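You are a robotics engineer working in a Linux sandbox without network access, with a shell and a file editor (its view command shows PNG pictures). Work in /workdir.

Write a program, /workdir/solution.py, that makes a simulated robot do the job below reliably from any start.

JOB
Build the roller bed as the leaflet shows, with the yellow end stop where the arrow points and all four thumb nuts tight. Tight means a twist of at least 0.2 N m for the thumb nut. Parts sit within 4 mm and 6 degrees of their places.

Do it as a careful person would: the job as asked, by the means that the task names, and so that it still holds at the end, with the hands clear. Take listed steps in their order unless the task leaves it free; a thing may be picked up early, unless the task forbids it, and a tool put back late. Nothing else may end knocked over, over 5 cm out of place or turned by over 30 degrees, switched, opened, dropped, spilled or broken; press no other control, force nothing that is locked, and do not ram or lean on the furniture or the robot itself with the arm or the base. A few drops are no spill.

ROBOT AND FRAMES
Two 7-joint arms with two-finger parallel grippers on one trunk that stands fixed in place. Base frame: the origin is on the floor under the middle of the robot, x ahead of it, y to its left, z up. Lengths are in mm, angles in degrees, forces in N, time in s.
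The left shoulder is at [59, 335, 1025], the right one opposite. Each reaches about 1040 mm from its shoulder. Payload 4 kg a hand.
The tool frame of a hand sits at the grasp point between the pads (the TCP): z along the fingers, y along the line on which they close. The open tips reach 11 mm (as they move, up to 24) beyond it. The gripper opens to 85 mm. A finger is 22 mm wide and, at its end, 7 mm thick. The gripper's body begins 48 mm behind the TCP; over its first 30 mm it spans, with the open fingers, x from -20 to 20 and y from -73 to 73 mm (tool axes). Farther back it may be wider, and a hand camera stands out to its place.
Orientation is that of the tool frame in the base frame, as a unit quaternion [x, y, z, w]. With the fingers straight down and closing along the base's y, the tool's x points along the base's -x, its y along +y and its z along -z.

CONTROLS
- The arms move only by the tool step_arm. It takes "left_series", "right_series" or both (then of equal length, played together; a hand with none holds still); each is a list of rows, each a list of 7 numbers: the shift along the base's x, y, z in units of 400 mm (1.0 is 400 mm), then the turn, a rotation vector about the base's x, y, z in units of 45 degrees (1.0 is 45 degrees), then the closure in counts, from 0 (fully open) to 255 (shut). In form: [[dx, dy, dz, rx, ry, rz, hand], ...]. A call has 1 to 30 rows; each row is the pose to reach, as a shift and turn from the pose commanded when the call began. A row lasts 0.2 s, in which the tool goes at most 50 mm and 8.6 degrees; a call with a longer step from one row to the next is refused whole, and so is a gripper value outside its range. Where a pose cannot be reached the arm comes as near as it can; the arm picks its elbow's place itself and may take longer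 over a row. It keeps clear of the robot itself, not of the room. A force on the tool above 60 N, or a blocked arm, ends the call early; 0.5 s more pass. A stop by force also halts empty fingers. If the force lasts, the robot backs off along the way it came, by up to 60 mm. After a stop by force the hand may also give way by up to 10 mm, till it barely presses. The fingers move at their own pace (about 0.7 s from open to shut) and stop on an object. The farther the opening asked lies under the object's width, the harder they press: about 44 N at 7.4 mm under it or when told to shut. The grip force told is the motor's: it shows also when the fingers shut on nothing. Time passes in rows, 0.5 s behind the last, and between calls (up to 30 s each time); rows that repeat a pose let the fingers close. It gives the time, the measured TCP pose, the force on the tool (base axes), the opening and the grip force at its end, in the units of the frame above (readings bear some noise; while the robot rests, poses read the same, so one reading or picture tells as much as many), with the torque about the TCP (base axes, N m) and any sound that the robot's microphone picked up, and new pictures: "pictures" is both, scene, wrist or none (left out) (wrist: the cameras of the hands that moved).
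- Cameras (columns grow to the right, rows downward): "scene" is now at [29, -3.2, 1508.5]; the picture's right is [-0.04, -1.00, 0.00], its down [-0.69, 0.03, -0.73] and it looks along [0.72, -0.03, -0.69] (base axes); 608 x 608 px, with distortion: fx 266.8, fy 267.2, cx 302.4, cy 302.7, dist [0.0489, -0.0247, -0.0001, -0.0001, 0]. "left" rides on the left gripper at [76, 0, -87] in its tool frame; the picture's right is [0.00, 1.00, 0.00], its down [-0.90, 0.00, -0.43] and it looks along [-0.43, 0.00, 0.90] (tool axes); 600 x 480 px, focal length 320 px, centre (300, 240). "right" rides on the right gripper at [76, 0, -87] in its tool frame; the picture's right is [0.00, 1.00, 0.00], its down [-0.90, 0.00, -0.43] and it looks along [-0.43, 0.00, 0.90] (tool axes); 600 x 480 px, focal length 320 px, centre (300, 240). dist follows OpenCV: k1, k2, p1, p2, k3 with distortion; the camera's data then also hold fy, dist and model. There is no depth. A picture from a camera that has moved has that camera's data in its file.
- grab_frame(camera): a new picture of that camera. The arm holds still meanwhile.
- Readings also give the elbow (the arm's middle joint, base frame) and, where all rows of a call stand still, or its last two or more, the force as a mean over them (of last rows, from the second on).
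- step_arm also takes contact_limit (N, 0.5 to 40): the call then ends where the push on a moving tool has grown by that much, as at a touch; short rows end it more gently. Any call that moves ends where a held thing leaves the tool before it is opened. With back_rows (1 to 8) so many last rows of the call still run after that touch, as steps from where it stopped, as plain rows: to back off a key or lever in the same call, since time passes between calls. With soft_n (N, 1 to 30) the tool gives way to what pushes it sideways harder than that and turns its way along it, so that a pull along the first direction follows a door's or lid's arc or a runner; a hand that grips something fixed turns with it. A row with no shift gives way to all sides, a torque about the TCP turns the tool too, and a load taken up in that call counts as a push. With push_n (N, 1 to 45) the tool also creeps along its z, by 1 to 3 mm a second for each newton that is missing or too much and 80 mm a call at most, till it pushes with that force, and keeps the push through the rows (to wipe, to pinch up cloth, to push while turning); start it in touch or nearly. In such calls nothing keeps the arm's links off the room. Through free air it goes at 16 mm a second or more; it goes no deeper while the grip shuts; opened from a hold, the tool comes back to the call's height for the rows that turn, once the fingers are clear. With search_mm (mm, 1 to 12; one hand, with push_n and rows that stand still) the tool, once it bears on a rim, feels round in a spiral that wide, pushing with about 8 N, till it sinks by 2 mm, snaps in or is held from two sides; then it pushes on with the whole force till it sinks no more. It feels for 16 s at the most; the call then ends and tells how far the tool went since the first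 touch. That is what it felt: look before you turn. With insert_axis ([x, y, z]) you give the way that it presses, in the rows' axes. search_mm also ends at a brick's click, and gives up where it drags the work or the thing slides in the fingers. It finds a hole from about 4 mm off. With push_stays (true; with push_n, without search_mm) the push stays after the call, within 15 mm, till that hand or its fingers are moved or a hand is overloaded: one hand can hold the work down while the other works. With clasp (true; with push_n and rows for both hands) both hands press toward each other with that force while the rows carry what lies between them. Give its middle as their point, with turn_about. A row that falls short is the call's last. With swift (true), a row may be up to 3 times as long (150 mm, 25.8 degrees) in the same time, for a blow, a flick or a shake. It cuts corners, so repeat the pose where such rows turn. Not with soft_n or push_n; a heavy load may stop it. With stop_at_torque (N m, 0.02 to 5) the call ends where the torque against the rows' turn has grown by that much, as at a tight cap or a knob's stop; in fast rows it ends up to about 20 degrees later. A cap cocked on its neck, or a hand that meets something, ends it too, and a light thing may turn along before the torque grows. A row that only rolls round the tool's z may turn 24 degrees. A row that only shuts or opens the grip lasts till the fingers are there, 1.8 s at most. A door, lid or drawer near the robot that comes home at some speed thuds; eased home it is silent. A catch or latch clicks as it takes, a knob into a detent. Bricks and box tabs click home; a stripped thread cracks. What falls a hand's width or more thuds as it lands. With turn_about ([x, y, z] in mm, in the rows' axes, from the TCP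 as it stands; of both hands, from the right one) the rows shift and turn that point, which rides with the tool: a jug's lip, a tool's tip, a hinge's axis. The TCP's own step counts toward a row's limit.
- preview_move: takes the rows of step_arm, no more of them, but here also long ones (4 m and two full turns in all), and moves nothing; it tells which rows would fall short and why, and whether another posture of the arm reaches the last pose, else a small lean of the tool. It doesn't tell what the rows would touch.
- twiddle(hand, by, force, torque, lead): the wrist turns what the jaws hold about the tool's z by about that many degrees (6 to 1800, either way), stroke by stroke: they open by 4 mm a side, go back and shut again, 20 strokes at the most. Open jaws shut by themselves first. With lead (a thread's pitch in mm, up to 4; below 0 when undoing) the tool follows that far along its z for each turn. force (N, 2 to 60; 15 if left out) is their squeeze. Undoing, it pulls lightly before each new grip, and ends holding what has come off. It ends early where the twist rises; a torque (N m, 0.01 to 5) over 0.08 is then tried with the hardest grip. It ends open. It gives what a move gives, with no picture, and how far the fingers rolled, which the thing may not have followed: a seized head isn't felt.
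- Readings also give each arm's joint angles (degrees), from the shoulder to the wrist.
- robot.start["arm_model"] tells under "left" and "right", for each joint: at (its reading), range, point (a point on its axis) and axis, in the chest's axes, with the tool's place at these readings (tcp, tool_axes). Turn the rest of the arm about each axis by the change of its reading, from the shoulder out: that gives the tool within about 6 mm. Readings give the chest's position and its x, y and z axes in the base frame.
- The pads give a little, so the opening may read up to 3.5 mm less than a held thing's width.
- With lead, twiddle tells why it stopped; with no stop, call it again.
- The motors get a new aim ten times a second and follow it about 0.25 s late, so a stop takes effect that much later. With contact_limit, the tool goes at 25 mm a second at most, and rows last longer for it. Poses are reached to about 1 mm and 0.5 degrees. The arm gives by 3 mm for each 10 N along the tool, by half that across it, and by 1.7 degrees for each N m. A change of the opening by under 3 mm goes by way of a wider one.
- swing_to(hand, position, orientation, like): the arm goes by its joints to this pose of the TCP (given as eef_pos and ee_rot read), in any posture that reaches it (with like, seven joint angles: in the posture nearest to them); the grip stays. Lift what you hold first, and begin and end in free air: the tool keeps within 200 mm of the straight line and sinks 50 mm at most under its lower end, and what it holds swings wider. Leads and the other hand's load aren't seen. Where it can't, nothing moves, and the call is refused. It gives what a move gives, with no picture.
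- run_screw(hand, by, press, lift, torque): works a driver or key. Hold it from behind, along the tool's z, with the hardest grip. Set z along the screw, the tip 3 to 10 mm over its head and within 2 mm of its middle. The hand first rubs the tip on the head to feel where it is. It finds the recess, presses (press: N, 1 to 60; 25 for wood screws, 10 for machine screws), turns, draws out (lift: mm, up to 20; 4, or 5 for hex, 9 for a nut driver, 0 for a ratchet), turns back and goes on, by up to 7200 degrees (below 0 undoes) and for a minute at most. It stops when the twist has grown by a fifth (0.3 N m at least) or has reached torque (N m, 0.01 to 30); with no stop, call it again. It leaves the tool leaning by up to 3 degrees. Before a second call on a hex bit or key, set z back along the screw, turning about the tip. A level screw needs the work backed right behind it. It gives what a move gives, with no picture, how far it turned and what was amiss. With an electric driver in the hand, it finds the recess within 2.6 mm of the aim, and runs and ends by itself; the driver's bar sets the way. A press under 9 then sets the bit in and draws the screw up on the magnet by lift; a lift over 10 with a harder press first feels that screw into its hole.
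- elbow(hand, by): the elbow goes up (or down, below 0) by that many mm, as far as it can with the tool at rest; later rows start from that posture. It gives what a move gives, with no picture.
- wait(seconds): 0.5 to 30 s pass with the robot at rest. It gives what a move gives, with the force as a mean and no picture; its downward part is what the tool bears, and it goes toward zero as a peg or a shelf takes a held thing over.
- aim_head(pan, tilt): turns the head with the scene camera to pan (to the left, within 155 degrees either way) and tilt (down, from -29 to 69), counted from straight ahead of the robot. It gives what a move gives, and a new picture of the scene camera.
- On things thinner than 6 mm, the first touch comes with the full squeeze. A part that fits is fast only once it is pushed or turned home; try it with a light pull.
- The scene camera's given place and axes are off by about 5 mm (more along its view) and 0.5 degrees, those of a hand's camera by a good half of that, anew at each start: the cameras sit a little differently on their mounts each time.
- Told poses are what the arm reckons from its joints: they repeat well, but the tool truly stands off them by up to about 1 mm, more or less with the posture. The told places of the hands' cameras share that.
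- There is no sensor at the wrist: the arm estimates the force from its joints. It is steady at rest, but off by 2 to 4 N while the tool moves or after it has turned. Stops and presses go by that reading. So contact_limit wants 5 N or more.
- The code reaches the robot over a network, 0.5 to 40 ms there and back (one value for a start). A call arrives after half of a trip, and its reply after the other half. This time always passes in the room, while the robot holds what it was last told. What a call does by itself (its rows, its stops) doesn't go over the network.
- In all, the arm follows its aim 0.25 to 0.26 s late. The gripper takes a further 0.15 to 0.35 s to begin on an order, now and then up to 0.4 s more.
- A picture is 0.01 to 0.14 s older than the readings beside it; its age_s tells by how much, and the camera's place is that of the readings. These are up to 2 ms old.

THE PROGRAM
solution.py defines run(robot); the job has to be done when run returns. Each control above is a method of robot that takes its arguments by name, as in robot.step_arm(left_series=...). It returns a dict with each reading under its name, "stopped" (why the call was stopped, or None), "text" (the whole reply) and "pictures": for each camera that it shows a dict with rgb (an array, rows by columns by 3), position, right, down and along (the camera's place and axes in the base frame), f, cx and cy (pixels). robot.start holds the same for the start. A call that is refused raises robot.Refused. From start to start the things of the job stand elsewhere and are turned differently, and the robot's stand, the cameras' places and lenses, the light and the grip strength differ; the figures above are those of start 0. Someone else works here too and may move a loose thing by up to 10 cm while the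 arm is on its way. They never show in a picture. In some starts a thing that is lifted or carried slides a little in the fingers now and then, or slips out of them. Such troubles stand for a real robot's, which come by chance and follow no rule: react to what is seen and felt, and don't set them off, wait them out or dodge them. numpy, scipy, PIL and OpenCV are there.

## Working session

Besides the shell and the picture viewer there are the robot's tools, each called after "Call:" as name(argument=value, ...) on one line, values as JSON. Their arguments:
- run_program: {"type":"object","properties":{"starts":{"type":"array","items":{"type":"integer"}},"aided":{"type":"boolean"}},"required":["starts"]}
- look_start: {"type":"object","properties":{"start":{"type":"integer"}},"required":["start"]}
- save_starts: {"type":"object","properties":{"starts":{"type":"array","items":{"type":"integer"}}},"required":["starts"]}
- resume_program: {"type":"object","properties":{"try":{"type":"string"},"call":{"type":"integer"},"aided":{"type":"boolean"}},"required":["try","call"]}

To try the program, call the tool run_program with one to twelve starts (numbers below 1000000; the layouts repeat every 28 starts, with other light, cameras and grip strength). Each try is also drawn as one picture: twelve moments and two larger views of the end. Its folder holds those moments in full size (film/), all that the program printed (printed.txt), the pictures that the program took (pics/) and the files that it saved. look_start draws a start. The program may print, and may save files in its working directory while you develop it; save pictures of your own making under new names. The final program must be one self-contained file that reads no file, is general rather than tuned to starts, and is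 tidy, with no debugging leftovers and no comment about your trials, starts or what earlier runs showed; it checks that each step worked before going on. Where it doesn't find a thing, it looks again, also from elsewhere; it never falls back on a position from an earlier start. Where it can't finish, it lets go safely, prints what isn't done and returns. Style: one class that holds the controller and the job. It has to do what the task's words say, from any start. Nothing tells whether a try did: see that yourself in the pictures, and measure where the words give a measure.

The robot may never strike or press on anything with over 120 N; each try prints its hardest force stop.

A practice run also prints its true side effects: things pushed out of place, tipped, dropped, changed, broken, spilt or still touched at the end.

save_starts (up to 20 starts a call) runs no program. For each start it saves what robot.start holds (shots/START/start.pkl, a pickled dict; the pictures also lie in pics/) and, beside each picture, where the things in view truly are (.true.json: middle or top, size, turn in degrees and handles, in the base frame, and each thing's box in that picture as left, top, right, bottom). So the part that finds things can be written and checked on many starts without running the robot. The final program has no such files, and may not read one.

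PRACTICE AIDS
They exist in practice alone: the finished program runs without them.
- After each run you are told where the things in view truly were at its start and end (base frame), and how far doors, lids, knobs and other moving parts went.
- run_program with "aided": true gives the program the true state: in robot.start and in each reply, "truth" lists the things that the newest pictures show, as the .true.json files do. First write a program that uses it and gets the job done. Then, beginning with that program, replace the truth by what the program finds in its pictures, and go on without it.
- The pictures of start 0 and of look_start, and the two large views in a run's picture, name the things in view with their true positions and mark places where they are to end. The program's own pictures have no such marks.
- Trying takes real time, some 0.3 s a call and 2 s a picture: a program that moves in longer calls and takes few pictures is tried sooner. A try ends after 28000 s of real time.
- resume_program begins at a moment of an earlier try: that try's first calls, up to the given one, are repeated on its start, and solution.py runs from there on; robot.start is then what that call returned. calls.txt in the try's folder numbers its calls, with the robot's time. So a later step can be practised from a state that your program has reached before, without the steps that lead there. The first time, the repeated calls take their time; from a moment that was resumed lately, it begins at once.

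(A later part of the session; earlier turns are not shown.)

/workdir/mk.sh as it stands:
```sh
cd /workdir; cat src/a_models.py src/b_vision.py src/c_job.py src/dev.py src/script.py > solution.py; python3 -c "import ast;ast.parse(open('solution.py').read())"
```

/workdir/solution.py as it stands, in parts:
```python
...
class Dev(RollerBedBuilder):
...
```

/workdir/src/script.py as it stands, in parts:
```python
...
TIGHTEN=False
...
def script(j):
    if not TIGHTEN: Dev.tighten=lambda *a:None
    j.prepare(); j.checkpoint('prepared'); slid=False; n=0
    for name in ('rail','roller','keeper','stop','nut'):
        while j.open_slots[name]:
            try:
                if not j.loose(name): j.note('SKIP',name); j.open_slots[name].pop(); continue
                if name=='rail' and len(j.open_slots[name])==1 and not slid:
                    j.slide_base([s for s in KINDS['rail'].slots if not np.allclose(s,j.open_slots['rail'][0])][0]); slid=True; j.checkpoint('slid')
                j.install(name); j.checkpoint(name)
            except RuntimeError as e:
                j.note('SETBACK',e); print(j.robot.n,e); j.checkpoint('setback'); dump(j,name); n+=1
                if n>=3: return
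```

Call:
run_program(starts=[1,2,3,4,5,6,7,9,10,11,12,13], aided=true)

```text
start 1: the program ran to its end; ended at 18 s after 4 calls; force stops 0; side effects: none; picture: runs/018_start1/film.png
truly, at the start (base frame, mm): roller bed base middle [705.0, -26.0, 769.0], turned -93.0 degrees; notched rail middle [673.0, 178.0, 754.0], turned 1.0 degrees; keeper strip middle [722.0, 242.0, 751.0], turned 1.0 degrees; notched rail middle [708.0, -244.0, 754.0], turned 2.0 degrees; keeper strip middle [686.0, -292.0, 751.0], turned -2.0 degrees; roller middle [559.0, 405.0, 759.0], turned -90.0 degrees; roller middle [619.0, 404.0, 759.0], turned -90.0 degrees; roller middle [679.0, 404.0, 759.0], turned -90.0 degrees; roller middle [561.0, -470.0, 759.0], turned -65.0 degrees; roller middle [615.0, -445.0, 759.0], turned -65.0 degrees; roller middle [670.0, -419.0, 759.0], turned -65.0 degrees; end stop middle [554.0, -48.0, 756.0], turned -88.0 degrees; thumb nut middle [660.0, 294.0, 749.0], turned 10.0 degrees; thumb nut middle [744.0, 290.0, 749.0], turned 0.0 degrees; thumb nut middle [782.0, -355.0, 749.0], turned 5.0 degrees; thumb nut middle [881.0, -376.0, 749.0], turned -27.0 degrees
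truly, at the end (base frame, mm): roller bed base middle [705.0, -26.0, 769.0], turned -93.0 degrees; notched rail middle [673.0, 178.0, 754.0], turned 1.0 degrees; keeper strip middle [722.0, 242.0, 751.0], turned 1.0 degrees; notched rail middle [708.0, -244.0, 754.0], turned 2.0 degrees; keeper strip middle [686.0, -292.0, 751.0], turned -2.0 degrees; roller middle [559.0, 405.0, 759.0], turned -90.0 degrees; roller middle [619.0, 404.0, 759.0], turned -90.0 degrees; roller middle [679.0, 404.0, 759.0], turned -90.0 degrees; roller middle [561.0, -470.0, 759.0], turned -65.0 degrees; roller middle [615.0, -445.0, 759.0], turned -65.0 degrees; roller middle [670.0, -419.0, 759.0], turned -65.0 degrees; end stop middle [554.0, -48.0, 756.0], turned -88.0 degrees; thumb nut middle [660.0, 294.0, 749.0], turned 10.0 degrees; thumb nut middle [744.0, 290.0, 749.0], turned 0.0 degrees; thumb nut middle [782.0, -355.0, 749.0], turned 5.0 degrees; thumb nut middle [881.0, -376.0, 749.0], turned -27.0 degrees
ump(dict(pic=pic, hand=hand, truth=s.robot.last.get('truth'), state=s.state()), open(f'v{v.n:04d}.pkl', 'wb'))
    ~~~~~~~~~~~^^^^^^^^^^^^^^^^^^^^^^^^^^^^^^^^^^^^^^^^^^^^^^^^^^^^^^^^^^^^^^^^^^^^^^^^^^^^^^^^^^^^^^^^^^^^^^^^^^^^^^^^^^^
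AttributeError: Can't get local object 'script.<locals>.<lambda>'

start 2: the program ran to its end; ended at 18 s after 4 calls; force stops 0; side effects: none; picture: runs/018_start2/film.png
truly, at the start (base frame, mm): roller bed base middle [697.0, -41.0, 769.0], turned -89.0 degrees; notched rail middle [683.0, 170.0, 754.0], turned 1.0 degrees; keeper strip middle [685.0, 216.0, 751.0], turned 0.0 degrees; notched rail middle [720.0, -244.0, 754.0], turned -2.0 degrees; keeper strip middle [711.0, -294.0, 751.0], turned 0.0 degrees; roller middle [554.0, 375.0, 759.0], turned -84.0 degrees; roller middle [614.0, 381.0, 759.0], turned -84.0 degrees; roller middle [673.0, 388.0, 759.0], turned -84.0 degrees; roller middle [562.0, -437.0, 759.0], turned -107.0 degrees; roller middle [620.0, -455.0, 759.0], turned -107.0 degrees; roller middle [677.0, -472.0, 759.0], turned -107.0 degrees; end stop middle [572.0, -84.0, 756.0], turned -95.0 degrees; thumb nut middle [790.0, 292.0, 749.0], turned -36.0 degrees; thumb nut middle [758.0, 347.0, 749.0], turned 27.0 degrees; thumb nut middle [884.0, -345.0, 749.0], turned -9.0 degrees; thumb nut middle [769.0, -374.0, 749.0], turned -32.0 degrees
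truly, at the end (base frame, mm): roller bed base middle [697.0, -41.0, 769.0], turned -89.0 degrees; notched rail middle [683.0, 170.0, 754.0], turned 1.0 degrees; keeper strip middle [685.0, 216.0, 751.0], turned 0.0 degrees; notched rail middle [720.0, -244.0, 754.0], turned -2.0 degrees; keeper strip middle [711.0, -294.0, 751.0], turned 0.0 degrees; roller middle [554.0, 375.0, 759.0], turned -84.0 degrees; roller middle [614.0, 381.0, 759.0], turned -84.0 degrees; roller middle [673.0, 388.0, 759.0], turned -84.0 degrees; roller middle [562.0, -437.0, 759.0], turned -107.0 degrees; roller middle [620.0, -455.0, 759.0], turned -107.0 degrees; roller middle [677.0, -472.0, 759.0], turned -107.0 degrees; end stop middle [572.0, -84.0, 756.0], turned -95.0 degrees; thumb nut middle [790.0, 292.0, 749.0], turned -36.0 degrees; thumb nut middle [758.0, 347.0, 749.0], turned 27.0 degrees; thumb nut middle [884.0, -345.0, 749.0], turned -9.0 degrees; thumb nut middle [769.0, -374.0, 749.0], turned -32.0 degrees
ump(dict(pic=pic, hand=hand, truth=s.robot.last.get('truth'), state=s.state()), open(f'v{v.n:04d}.pkl', 'wb'))
    ~~~~~~~~~~~^^^^^^^^^^^^^^^^^^^^^^^^^^^^^^^^^^^^^^^^^^^^^^^^^^^^^^^^^^^^^^^^^^^^^^^^^^^^^^^^^^^^^^^^^^^^^^^^^^^^^^^^^^^
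AttributeError: Can't get local object 'script.<locals>.<lambda>'

start 3: the program ran to its end; ended at 18 s after 4 calls; force stops 0; side effects: none; picture: runs/018_start3/film.png
truly, at the start (base frame, mm): roller bed base middle [690.0, -32.0, 769.0], turned -94.0 degrees; notched rail middle [777.0, 189.0, 754.0], turned -3.0 degrees; keeper strip middle [778.0, 239.0, 751.0], turned -2.0 degrees; notched rail middle [689.0, -235.0, 754.0], turned 0.0 degrees; keeper strip middle [703.0, -284.0, 751.0], turned 1.0 degrees; roller middle [556.0, 401.0, 759.0], turned -102.0 degrees; roller middle [614.0, 388.0, 759.0], turned -102.0 degrees; roller middle [673.0, 375.0, 759.0], turned -102.0 degrees; roller middle [555.0, -462.0, 759.0], turned -78.0 degrees; roller middle [614.0, -449.0, 759.0], turned -78.0 degrees; roller middle [672.0, -436.0, 759.0], turned -78.0 degrees; end stop middle [540.0, -41.0, 756.0], turned -103.0 degrees; thumb nut middle [779.0, 293.0, 749.0], turned 22.0 degrees; thumb nut middle [866.0, 291.0, 749.0], turned 14.0 degrees; thumb nut middle [834.0, -364.0, 749.0], turned -8.0 degrees; thumb nut middle [756.0, -356.0, 749.0], turned 4.0 degrees
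truly, at the end (base frame, mm): roller bed base middle [690.0, -32.0, 769.0], turned -94.0 degrees; notched rail middle [777.0, 189.0, 754.0], turned -3.0 degrees; keeper strip middle [778.0, 239.0, 751.0], turned -2.0 degrees; notched rail middle [689.0, -235.0, 754.0], turned 0.0 degrees; keeper strip middle [703.0, -284.0, 751.0], turned 1.0 degrees; roller middle [556.0, 401.0, 759.0], turned -102.0 degrees; roller middle [614.0, 388.0, 759.0], turned -102.0 degrees; roller middle [673.0, 375.0, 759.0], turned -102.0 degrees; roller middle [555.0, -462.0, 759.0], turned -78.0 degrees; roller middle [614.0, -449.0, 759.0], turned -78.0 degrees; roller middle [672.0, -436.0, 759.0], turned -78.0 degrees; end stop middle [540.0, -41.0, 756.0], turned -103.0 degrees; thumb nut middle [779.0, 293.0, 749.0], turned 22.0 degrees; thumb nut middle [866.0, 291.0, 749.0], turned 14.0 degrees; thumb nut middle [834.0, -364.0, 749.0], turned -8.0 degrees; thumb nut middle [756.0, -356.0, 749.0], turned 4.0 degrees
ump(dict(pic=pic, hand=hand, truth=s.robot.last.get('truth'), state=s.state()), open(f'v{v.n:04d}.pkl', 'wb'))
    ~~~~~~~~~~~^^^^^^^^^^^^^^^^^^^^^^^^^^^^^^^^^^^^^^^^^^^^^^^^^^^^^^^^^^^^^^^^^^^^^^^^^^^^^^^^^^^^^^^^^^^^^^^^^^^^^^^^^^^
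AttributeError: Can't get local object 'script.<locals>.<lambda>'

start 4: the program ran to its end; ended at 18 s after 4 calls; force stops 0; side effects: none; picture: runs/018_start4/film.png
truly, at the start (base frame, mm): roller bed base middle [716.0, -19.0, 769.0], turned -89.0 degrees; notched rail middle [722.0, 181.0, 754.0], turned 3.0 degrees; keeper strip middle [754.0, 239.0, 751.0], turned -4.0 degrees; notched rail middle [717.0, -228.0, 754.0], turned 1.0 degrees; keeper strip middle [692.0, -293.0, 751.0], turned 2.0 degrees; roller middle [573.0, 387.0, 759.0], turned -73.0 degrees; roller middle [630.0, 405.0, 759.0], turned -73.0 degrees; roller middle [687.0, 423.0, 759.0], turned -73.0 degrees; roller middle [565.0, -436.0, 759.0], turned -104.0 degrees; roller middle [624.0, -450.0, 759.0], turned -104.0 degrees; roller middle [682.0, -464.0, 759.0], turned -104.0 degrees; end stop middle [553.0, 45.0, 756.0], turned -89.0 degrees; thumb nut middle [762.0, 299.0, 749.0], turned -15.0 degrees; thumb nut middle [832.0, 310.0, 749.0], turned 28.0 degrees; thumb nut middle [848.0, -352.0, 749.0], turned 16.0 degrees; roller rest middle [624.0, -450.0, 745.0], turned -104.0 degrees
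truly, at the end (base frame, mm): roller bed base middle [716.0, -19.0, 769.0], turned -89.0 degrees; notched rail middle [722.0, 181.0, 754.0], turned 3.0 degrees; keeper strip middle [754.0, 239.0, 751.0], turned -4.0 degrees; notched rail middle [717.0, -228.0, 754.0], turned 1.0 degrees; keeper strip middle [692.0, -293.0, 751.0], turned 2.0 degrees; roller middle [573.0, 387.0, 759.0], turned -73.0 degrees; roller middle [630.0, 405.0, 759.0], turned -73.0 degrees; roller middle [687.0, 423.0, 759.0], turned -73.0 degrees; roller middle [565.0, -436.0, 759.0], turned -104.0 degrees; roller middle [624.0, -450.0, 759.0], turned -104.0 degrees; roller middle [682.0, -464.0, 759.0], turned -104.0 degrees; end stop middle [553.0, 45.0, 756.0], turned -89.0 degrees; thumb nut middle [762.0, 299.0, 749.0], turned -15.0 degrees; thumb nut middle [832.0, 310.0, 749.0], turned 28.0 degrees; thumb nut middle [848.0, -352.0, 749.0], turned 16.0 degrees; thumb nut middle [753.0, -418.0, 749.0], turned 5.0 degrees
ump(dict(pic=pic, hand=hand, truth=s.robot.last.get('truth'), state=s.state()), open(f'v{v.n:04d}.pkl', 'wb'))
    ~~~~~~~~~~~^^^^^^^^^^^^^^^^^^^^^^^^^^^^^^^^^^^^^^^^^^^^^^^^^^^^^^^^^^^^^^^^^^^^^^^^^^^^^^^^^^^^^^^^^^^^^^^^^^^^^^^^^^^
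AttributeError: Can't get local object 'script.<locals>.<lambda>'

start 5: the program ran to its end; ended at 18 s after 4 calls; force stops 0; side effects: none; picture: runs/018_start5/film.png
truly, at the start (base frame, mm): roller bed base middle [703.0, -18.0, 769.0], turned -83.0 degrees; notched rail middle [739.0, 194.0, 754.0], turned 2.0 degrees; keeper strip middle [700.0, 237.0, 751.0], turned 0.0 degrees; notched rail middle [673.0, -248.0, 754.0], turned 0.0 degrees; keeper strip middle [700.0, -287.0, 751.0], turned 0.0 degrees; roller middle [570.0, 407.0, 759.0], turned -104.0 degrees; roller middle [628.0, 392.0, 759.0], turned -104.0 degrees; roller middle [686.0, 378.0, 759.0], turned -104.0 degrees; roller middle [578.0, -395.0, 759.0], turned -109.0 degrees; roller middle [635.0, -415.0, 759.0], turned -109.0 degrees; roller middle [691.0, -435.0, 759.0], turned -109.0 degrees; end stop middle [527.0, -41.0, 756.0], turned -88.0 degrees; thumb nut middle [819.0, 319.0, 749.0], turned 23.0 degrees; thumb nut middle [765.0, 391.0, 749.0], turned 1.0 degrees; thumb nut middle [812.0, -341.0, 749.0], turned -16.0 degrees; roller rest middle [635.0, -415.0, 745.0], turned -109.0 degrees
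truly, at the end (base frame, mm): roller bed base middle [703.0, -18.0, 769.0], turned -83.0 degrees; notched rail middle [739.0, 194.0, 754.0], turned 2.0 degrees; keeper strip middle [700.0, 237.0, 751.0], turned 0.0 degrees; notched rail middle [673.0, -248.0, 754.0], turned 0.0 degrees; keeper strip middle [700.0, -287.0, 751.0], turned 0.0 degrees; roller middle [570.0, 407.0, 759.0], turned -104.0 degrees; roller middle [628.0, 392.0, 759.0], turned -104.0 degrees; roller middle [686.0, 378.0, 759.0], turned -104.0 degrees; roller middle [578.0, -395.0, 759.0], turned -109.0 degrees; roller middle [635.0, -415.0, 759.0], turned -109.0 degrees; roller middle [691.0, -435.0, 759.0], turned -109.0 degrees; end stop middle [527.0, -41.0, 756.0], turned -88.0 degrees; thumb nut middle [819.0, 319.0, 749.0], turned 23.0 degrees; thumb nut middle [765.0, 391.0, 749.0], turned 1.0 degrees; thumb nut middle [812.0, -341.0, 749.0], turned -16.0 degrees; thumb nut middle [762.0, -443.0, 749.0], turned -13.0 degrees
ump(dict(pic=pic, hand=hand, truth=s.robot.last.get('truth'), state=s.state()), open(f'v{v.n:04d}.pkl', 'wb'))
    ~~~~~~~~~~~^^^^^^^^^^^^^^^^^^^^^^^^^^^^^^^^^^^^^^^^^^^^^^^^^^^^^^^^^^^^^^^^^^^^^^^^^^^^^^^^^^^^^^^^^^^^^^^^^^^^^^^^^^^
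AttributeError: Can't get local object 'script.<locals>.<lambda>'

start 6: the program ran to its end; ended at 18 s after 4 calls; force stops 0; side effects: none; picture: runs/018_start6/film.png
truly, at the start (base frame, mm): roller bed base middle [691.0, -37.0, 769.0], turned -85.0 degrees; notched rail middle [746.0, 165.0, 754.0], turned -1.0 degrees; keeper strip middle [743.0, 232.0, 751.0], turned 2.0 degrees; notched rail middle [713.0, -241.0, 754.0], turned -2.0 degrees; keeper strip middle [695.0, -285.0, 751.0], turned 0.0 degrees; roller middle [562.0, 344.0, 759.0], turned -87.0 degrees; roller middle [622.0, 347.0, 759.0], turned -87.0 degrees; roller middle [682.0, 350.0, 759.0], turned -87.0 degrees; roller middle [577.0, -448.0, 759.0], turned -77.0 degrees; roller middle [636.0, -435.0, 759.0], turned -77.0 degrees; roller middle [694.0, -422.0, 759.0], turned -77.0 degrees; end stop middle [546.0, -121.0, 756.0], turned -101.0 degrees; thumb nut middle [835.0, 293.0, 749.0], turned -13.0 degrees; thumb nut middle [887.0, -337.0, 749.0], turned 25.0 degrees; thumb nut middle [781.0, -401.0, 749.0], turned 25.0 degrees; roller rest middle [636.0, -435.0, 745.0], turned -77.0 degrees
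truly, at the end (base frame, mm): roller bed base middle [691.0, -37.0, 769.0], turned -85.0 degrees; notched rail middle [746.0, 165.0, 754.0], turned -1.0 degrees; keeper strip middle [743.0, 232.0, 751.0], turned 2.0 degrees; notched rail middle [713.0, -241.0, 754.0], turned -2.0 degrees; keeper strip middle [695.0, -285.0, 751.0], turned 0.0 degrees; roller middle [562.0, 344.0, 759.0], turned -87.0 degrees; roller middle [622.0, 347.0, 759.0], turned -87.0 degrees; roller middle [682.0, 350.0, 759.0], turned -87.0 degrees; roller middle [577.0, -448.0, 759.0], turned -77.0 degrees; roller middle [636.0, -435.0, 759.0], turned -77.0 degrees; roller middle [694.0, -422.0, 759.0], turned -77.0 degrees; end stop middle [546.0, -121.0, 756.0], turned -101.0 degrees; thumb nut middle [835.0, 293.0, 749.0], turned -13.0 degrees; thumb nut middle [789.0, 393.0, 749.0], turned -32.0 degrees; thumb nut middle [887.0, -337.0, 749.0], turned 25.0 degrees; thumb nut middle [781.0, -401.0, 749.0], turned 25.0 degrees
ump(dict(pic=pic, hand=hand, truth=s.robot.last.get('truth'), state=s.state()), open(f'v{v.n:04d}.pkl', 'wb'))
    ~~~~~~~~~~~^^^^^^^^^^^^^^^^^^^^^^^^^^^^^^^^^^^^^^^^^^^^^^^^^^^^^^^^^^^^^^^^^^^^^^^^^^^^^^^^^^^^^^^^^^^^^^^^^^^^^^^^^^^
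AttributeError: Can't get local object 'script.<locals>.<lambda>'

start 7: the program ran to its end; ended at 18 s after 4 calls; force stops 0; side effects: none; picture: runs/018_start7/film.png
truly, at the start (base frame, mm): roller bed base middle [698.0, -27.0, 769.0], turned -95.0 degrees; notched rail middle [741.0, 191.0, 754.0], turned 3.0 degrees; keeper strip middle [676.0, 242.0, 751.0], turned 0.0 degrees; notched rail middle [704.0, -227.0, 754.0], turned 0.0 degrees; keeper strip middle [723.0, -299.0, 751.0], turned 1.0 degrees; roller middle [561.0, 357.0, 759.0], turned -87.0 degrees; roller middle [621.0, 361.0, 759.0], turned -87.0 degrees; roller middle [681.0, 364.0, 759.0], turned -87.0 degrees; roller middle [565.0, -441.0, 759.0], turned -99.0 degrees; roller middle [624.0, -450.0, 759.0], turned -99.0 degrees; roller middle [683.0, -460.0, 759.0], turned -99.0 degrees; end stop middle [535.0, 6.0, 756.0], turned -92.0 degrees; thumb nut middle [895.0, 275.0, 749.0], turned -37.0 degrees; thumb nut middle [768.0, 397.0, 749.0], turned 32.0 degrees; thumb nut middle [770.0, -353.0, 749.0], turned -22.0 degrees; thumb nut middle [821.0, -346.0, 749.0], turned 19.0 degrees
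truly, at the end (base frame, mm): roller bed base middle [698.0, -27.0, 769.0], turned -95.0 degrees; notched rail middle [741.0, 191.0, 754.0], turned 3.0 degrees; keeper strip middle [676.0, 242.0, 751.0], turned 0.0 degrees; notched rail middle [704.0, -227.0, 754.0], turned 0.0 degrees; keeper strip middle [723.0, -299.0, 751.0], turned 1.0 degrees; roller middle [561.0, 357.0, 759.0], turned -87.0 degrees; roller middle [621.0, 361.0, 759.0], turned -87.0 degrees; roller middle [681.0, 364.0, 759.0], turned -87.0 degrees; roller middle [565.0, -441.0, 759.0], turned -99.0 degrees; roller middle [624.0, -450.0, 759.0], turned -99.0 degrees; roller middle [683.0, -460.0, 759.0], turned -99.0 degrees; end stop middle [535.0, 6.0, 756.0], turned -92.0 degrees; thumb nut middle [895.0, 275.0, 749.0], turned -37.0 degrees; thumb nut middle [768.0, 397.0, 749.0], turned 32.0 degrees; thumb nut middle [770.0, -353.0, 749.0], turned -22.0 degrees; thumb nut middle [821.0, -346.0, 749.0], turned 19.0 degrees
ump(dict(pic=pic, hand=hand, truth=s.robot.last.get('truth'), state=s.state()), open(f'v{v.n:04d}.pkl', 'wb'))
    ~~~~~~~~~~~^^^^^^^^^^^^^^^^^^^^^^^^^^^^^^^^^^^^^^^^^^^^^^^^^^^^^^^^^^^^^^^^^^^^^^^^^^^^^^^^^^^^^^^^^^^^^^^^^^^^^^^^^^^
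AttributeError: Can't get local object 'script.<locals>.<lambda>'

start 9: the program ran to its end; ended at 18 s after 4 calls; force stops 0; side effects: none; picture: runs/018_start9/film.png
truly, at the start (base frame, mm): roller bed base middle [708.0, -23.0, 769.0], turned -85.0 degrees; notched rail middle [685.0, 185.0, 754.0], turned 2.0 degrees; keeper strip middle [778.0, 239.0, 751.0], turned -2.0 degrees; notched rail middle [718.0, -251.0, 754.0], turned 0.0 degrees; keeper strip middle [719.0, -289.0, 751.0], turned 0.0 degrees; roller middle [550.0, 371.0, 759.0], turned -81.0 degrees; roller middle [610.0, 381.0, 759.0], turned -81.0 degrees; roller middle [669.0, 391.0, 759.0], turned -81.0 degrees; roller middle [542.0, -397.0, 759.0], turned -91.0 degrees; roller middle [602.0, -398.0, 759.0], turned -91.0 degrees; roller middle [662.0, -399.0, 759.0], turned -91.0 degrees; end stop middle [560.0, 44.0, 756.0], turned -78.0 degrees; thumb nut middle [778.0, 302.0, 749.0], turned 6.0 degrees; thumb nut middle [744.0, 391.0, 749.0], turned 23.0 degrees; thumb nut middle [726.0, -337.0, 749.0], turned -17.0 degrees; thumb nut middle [792.0, -403.0, 749.0], turned 6.0 degrees
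truly, at the end (base frame, mm): roller bed base middle [708.0, -23.0, 769.0], turned -85.0 degrees; notched rail middle [685.0, 185.0, 754.0], turned 2.0 degrees; keeper strip middle [778.0, 239.0, 751.0], turned -2.0 degrees; notched rail middle [718.0, -251.0, 754.0], turned 0.0 degrees; keeper strip middle [719.0, -289.0, 751.0], turned 0.0 degrees; roller middle [550.0, 371.0, 759.0], turned -81.0 degrees; roller middle [610.0, 381.0, 759.0], turned -81.0 degrees; roller middle [669.0, 391.0, 759.0], turned -81.0 degrees; roller middle [542.0, -397.0, 759.0], turned -91.0 degrees; roller middle [602.0, -398.0, 759.0], turned -91.0 degrees; roller middle [662.0, -399.0, 759.0], turned -91.0 degrees; end stop middle [560.0, 44.0, 756.0], turned -78.0 degrees; thumb nut middle [778.0, 302.0, 749.0], turned 6.0 degrees; thumb nut middle [744.0, 391.0, 749.0], turned 23.0 degrees; thumb nut middle [726.0, -337.0, 749.0], turned -17.0 degrees; thumb nut middle [792.0, -403.0, 749.0], turned 6.0 degrees
ump(dict(pic=pic, hand=hand, truth=s.robot.last.get('truth'), state=s.state()), open(f'v{v.n:04d}.pkl', 'wb'))
    ~~~~~~~~~~~^^^^^^^^^^^^^^^^^^^^^^^^^^^^^^^^^^^^^^^^^^^^^^^^^^^^^^^^^^^^^^^^^^^^^^^^^^^^^^^^^^^^^^^^^^^^^^^^^^^^^^^^^^^
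AttributeError: Can't get local object 'script.<locals>.<lambda>'

start 10: the program ran to its end; ended at 18 s after 4 calls; force stops 0; side effects: none; picture: runs/018_start10/film.png
truly, at the start (base frame, mm): roller bed base middle [690.0, -14.0, 769.0], turned -88.0 degrees; notched rail middle [700.0, 185.0, 754.0], turned 0.0 degrees; keeper strip middle [725.0, 245.0, 751.0], turned 0.0 degrees; notched rail middle [688.0, -237.0, 754.0], turned 0.0 degrees; keeper strip middle [701.0, -288.0, 751.0], turned 1.0 degrees; roller middle [554.0, 407.0, 759.0], turned -98.0 degrees; roller middle [614.0, 399.0, 759.0], turned -98.0 degrees; roller middle [673.0, 391.0, 759.0], turned -98.0 degrees; roller middle [557.0, -460.0, 759.0], turned -72.0 degrees; roller middle [615.0, -442.0, 759.0], turned -72.0 degrees; roller middle [672.0, -424.0, 759.0], turned -72.0 degrees; end stop middle [529.0, -57.0, 756.0], turned -90.0 degrees; thumb nut middle [844.0, 309.0, 749.0], turned -2.0 degrees; thumb nut middle [824.0, 370.0, 749.0], turned -9.0 degrees; thumb nut middle [817.0, -359.0, 749.0], turned -16.0 degrees; thumb nut middle [783.0, -415.0, 749.0], turned -6.0 degrees
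truly, at the end (base frame, mm): roller bed base middle [690.0, -14.0, 769.0], turned -88.0 degrees; notched rail middle [700.0, 185.0, 754.0], turned 0.0 degrees; keeper strip middle [725.0, 245.0, 751.0], turned 0.0 degrees; notched rail middle [688.0, -237.0, 754.0], turned 0.0 degrees; keeper strip middle [701.0, -288.0, 751.0], turned 1.0 degrees; roller middle [554.0, 407.0, 759.0], turned -98.0 degrees; roller middle [614.0, 399.0, 759.0], turned -98.0 degrees; roller middle [673.0, 391.0, 759.0], turned -98.0 degrees; roller middle [557.0, -460.0, 759.0], turned -72.0 degrees; roller middle [615.0, -442.0, 759.0], turned -72.0 degrees; roller middle [672.0, -424.0, 759.0], turned -72.0 degrees; end stop middle [529.0, -57.0, 756.0], turned -90.0 degrees; thumb nut middle [844.0, 309.0, 749.0], turned -2.0 degrees; thumb nut middle [824.0, 370.0, 749.0], turned -9.0 degrees; thumb nut middle [817.0, -359.0, 749.0], turned -16.0 degrees; thumb nut middle [783.0, -415.0, 749.0], turned -6.0 degrees
ump(dict(pic=pic, hand=hand, truth=s.robot.last.get('truth'), state=s.state()), open(f'v{v.n:04d}.pkl', 'wb'))
    ~~~~~~~~~~~^^^^^^^^^^^^^^^^^^^^^^^^^^^^^^^^^^^^^^^^^^^^^^^^^^^^^^^^^^^^^^^^^^^^^^^^^^^^^^^^^^^^^^^^^^^^^^^^^^^^^^^^^^^
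AttributeError: Can't get local object 'script.<locals>.<lambda>'

start 11: the program ran to its end; ended at 18 s after 4 calls; force stops 0; side effects: none; picture: runs/018_start11/film.png
truly, at the start (base frame, mm): roller bed base middle [711.0, -31.0, 769.0], turned -85.0 degrees; notched rail middle [735.0, 176.0, 754.0], turned 1.0 degrees; keeper strip middle [677.0, 240.0, 751.0], turned 1.0 degrees; notched rail middle [699.0, -235.0, 754.0], turned -3.0 degrees; keeper strip middle [722.0, -299.0, 751.0], turned 0.0 degrees; roller middle [568.0, 357.0, 759.0], turned -62.0 degrees; roller middle [621.0, 385.0, 759.0], turned -62.0 degrees; roller middle [674.0, 413.0, 759.0], turned -62.0 degrees; roller middle [563.0, -425.0, 759.0], turned -100.0 degrees; roller middle [622.0, -435.0, 759.0], turned -100.0 degrees; roller middle [681.0, -445.0, 759.0], turned -100.0 degrees; end stop middle [540.0, -9.0, 756.0], turned -91.0 degrees; thumb nut middle [768.0, 303.0, 749.0], turned 13.0 degrees; thumb nut middle [798.0, 394.0, 749.0], turned 24.0 degrees; thumb nut middle [756.0, -354.0, 749.0], turned 9.0 degrees; thumb nut middle [847.0, -403.0, 749.0], turned 18.0 degrees
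truly, at the end (base frame, mm): roller bed base middle [711.0, -31.0, 769.0], turned -85.0 degrees; notched rail middle [735.0, 176.0, 754.0], turned 1.0 degrees; keeper strip middle [677.0, 240.0, 751.0], turned 1.0 degrees; notched rail middle [699.0, -235.0, 754.0], turned -3.0 degrees; keeper strip middle [722.0, -299.0, 751.0], turned 0.0 degrees; roller middle [568.0, 357.0, 759.0], turned -62.0 degrees; roller middle [621.0, 385.0, 759.0], turned -62.0 degrees; roller middle [674.0, 413.0, 759.0], turned -62.0 degrees; roller middle [563.0, -425.0, 759.0], turned -100.0 degrees; roller middle [622.0, -435.0, 759.0], turned -100.0 degrees; roller middle [681.0, -445.0, 759.0], turned -100.0 degrees; end stop middle [540.0, -9.0, 756.0], turned -91.0 degrees; thumb nut middle [768.0, 303.0, 749.0], turned 13.0 degrees; thumb nut middle [798.0, 394.0, 749.0], turned 24.0 degrees; thumb nut middle [756.0, -354.0, 749.0], turned 9.0 degrees; thumb nut middle [847.0, -403.0, 749.0], turned 18.0 degrees
ump(dict(pic=pic, hand=hand, truth=s.robot.last.get('truth'), state=s.state()), open(f'v{v.n:04d}.pkl', 'wb'))
    ~~~~~~~~~~~^^^^^^^^^^^^^^^^^^^^^^^^^^^^^^^^^^^^^^^^^^^^^^^^^^^^^^^^^^^^^^^^^^^^^^^^^^^^^^^^^^^^^^^^^^^^^^^^^^^^^^^^^^^
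AttributeError: Can't get local object 'script.<locals>.<lambda>'

start 12: the program ran to its end; ended at 18 s after 4 calls; force stops 0; side effects: none; picture: runs/018_start12/film.png
truly, at the start (base frame, mm): roller bed base middle [695.0, -17.0, 769.0], turned -82.0 degrees; notched rail middle [700.0, 185.0, 754.0], turned 0.0 degrees; keeper strip middle [678.0, 244.0, 751.0], turned -1.0 degrees; notched rail middle [746.0, -232.0, 754.0], turned -2.0 degrees; keeper strip middle [704.0, -289.0, 751.0], turned 0.0 degrees; roller middle [572.0, 400.0, 759.0], turned -109.0 degrees; roller middle [629.0, 380.0, 759.0], turned -109.0 degrees; roller middle [685.0, 361.0, 759.0], turned -109.0 degrees; roller middle [552.0, -406.0, 759.0], turned -85.0 degrees; roller middle [612.0, -400.0, 759.0], turned -85.0 degrees; roller middle [671.0, -395.0, 759.0], turned -85.0 degrees; end stop middle [550.0, 54.0, 756.0], turned -93.0 degrees; thumb nut middle [804.0, 290.0, 749.0], turned -16.0 degrees; thumb nut middle [879.0, 298.0, 749.0], turned 29.0 degrees; thumb nut middle [738.0, -355.0, 749.0], turned 6.0 degrees; thumb nut middle [764.0, -451.0, 749.0], turned 8.0 degrees
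truly, at the end (base frame, mm): roller bed base middle [695.0, -17.0, 769.0], turned -82.0 degrees; notched rail middle [700.0, 185.0, 754.0], turned 0.0 degrees; keeper strip middle [678.0, 244.0, 751.0], turned -1.0 degrees; notched rail middle [746.0, -232.0, 754.0], turned -2.0 degrees; keeper strip middle [704.0, -289.0, 751.0], turned 0.0 degrees; roller middle [572.0, 400.0, 759.0], turned -109.0 degrees; roller middle [629.0, 380.0, 759.0], turned -109.0 degrees; roller middle [685.0, 361.0, 759.0], turned -109.0 degrees; roller middle [552.0, -406.0, 759.0], turned -85.0 degrees; roller middle [612.0, -400.0, 759.0], turned -85.0 degrees; roller middle [671.0, -395.0, 759.0], turned -85.0 degrees; end stop middle [550.0, 54.0, 756.0], turned -93.0 degrees; thumb nut middle [804.0, 290.0, 749.0], turned -16.0 degrees; thumb nut middle [879.0, 298.0, 749.0], turned 29.0 degrees; thumb nut middle [738.0, -355.0, 749.0], turned 6.0 degrees; thumb nut middle [764.0, -451.0, 749.0], turned 8.0 degrees
ump(dict(pic=pic, hand=hand, truth=s.robot.last.get('truth'), state=s.state()), open(f'v{v.n:04d}.pkl', 'wb'))
    ~~~~~~~~~~~^^^^^^^^^^^^^^^^^^^^^^^^^^^^^^^^^^^^^^^^^^^^^^^^^^^^^^^^^^^^^^^^^^^^^^^^^^^^^^^^^^^^^^^^^^^^^^^^^^^^^^^^^^^
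AttributeError: Can't get local object 'script.<locals>.<lambda>'

start 13: the program ran to its end; ended at 18 s after 4 calls; force stops 0; side effects: none; picture: runs/018_start13/film.png
truly, at the start (base frame, mm): roller bed base middle [698.0, -31.0, 769.0], turned -90.0 degrees; notched rail middle [748.0, 177.0, 754.0], turned 0.0 degrees; keeper strip middle [704.0, 221.0, 751.0], turned -1.0 degrees; notched rail middle [688.0, -238.0, 754.0], turned 4.0 degrees; keeper strip middle [683.0, -294.0, 751.0], turned 4.0 degrees; roller middle [554.0, 394.0, 759.0], turned -83.0 degrees; roller middle [613.0, 401.0, 759.0], turned -83.0 degrees; roller middle [673.0, 409.0, 759.0], turned -83.0 degrees; roller middle [562.0, -416.0, 759.0], turned -98.0 degrees; roller middle [622.0, -425.0, 759.0], turned -98.0 degrees; roller middle [681.0, -433.0, 759.0], turned -98.0 degrees; end stop middle [545.0, -67.0, 756.0], turned -86.0 degrees; thumb nut middle [845.0, 300.0, 749.0], turned 30.0 degrees; thumb nut middle [781.0, 279.0, 749.0], turned -6.0 degrees; thumb nut middle [815.0, -363.0, 749.0], turned 5.0 degrees; thumb nut middle [756.0, -382.0, 749.0], turned -24.0 degrees
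truly, at the end (base frame, mm): roller bed base middle [698.0, -31.0, 769.0], turned -90.0 degrees; notched rail middle [748.0, 177.0, 754.0], turned 0.0 degrees; keeper strip middle [704.0, 221.0, 751.0], turned -1.0 degrees; notched rail middle [688.0, -238.0, 754.0], turned 4.0 degrees; keeper strip middle [683.0, -294.0, 751.0], turned 4.0 degrees; roller middle [554.0, 394.0, 759.0], turned -83.0 degrees; roller middle [613.0, 401.0, 759.0], turned -83.0 degrees; roller middle [673.0, 409.0, 759.0], turned -83.0 degrees; roller middle [562.0, -416.0, 759.0], turned -98.0 degrees; roller middle [622.0, -425.0, 759.0], turned -98.0 degrees; roller middle [681.0, -433.0, 759.0], turned -98.0 degrees; end stop middle [545.0, -67.0, 756.0], turned -86.0 degrees; thumb nut middle [845.0, 300.0, 749.0], turned 30.0 degrees; thumb nut middle [781.0, 279.0, 749.0], turned -6.0 degrees; thumb nut middle [815.0, -363.0, 749.0], turned 5.0 degrees; thumb nut middle [756.0, -382.0, 749.0], turned -24.0 degrees
ump(dict(pic=pic, hand=hand, truth=s.robot.last.get('truth'), state=s.state()), open(f'v{v.n:04d}.pkl', 'wb'))
    ~~~~~~~~~~~^^^^^^^^^^^^^^^^^^^^^^^^^^^^^^^^^^^^^^^^^^^^^^^^^^^^^^^^^^^^^^^^^^^^^^^^^^^^^^^^^^^^^^^^^^^^^^^^^^^^^^^^^^^
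AttributeError: Can't get local object 'script.<locals>.<lambda>'
```

```bash
cd /workdir && python3 - <<'EOF'
s=open('src/script.py').read()
s=s.replace("    if not TIGHTEN: j.tighten=lambda *a:None\n","    if not TIGHTEN: Dev.tighten=lambda *a:None\n")
open('src/script.py','w').write(s)
EOF
sh mk.sh; python3 -m pyflakes solution.py 2>/dev/null | head; cat src/script.py | head -8; ls runs | tail -n 3; du -sh runs; df -h . | tail -n 1
```

```text
RESUME=[]
TIGHTEN=False
def dump(j,tag):
    for h in HANDS:
        if j.held[h]: j.note('STILL HELD'); j.held[h]=None; j.opening[h]=60; j.set_opening([h],60)
        j.travel(h,raised(j.aim[h],max(0,900-j.aim[h][2,3])))
    j.opening=dict.fromkeys(HANDS,85.); j.move({h:j.lookout(h) for h in HANDS})
    views=[]; seen=[]
018_start6
018_start7
018_start9
1.2G	runs
/dev/vda        252G  2.7G   79G   4% /
```

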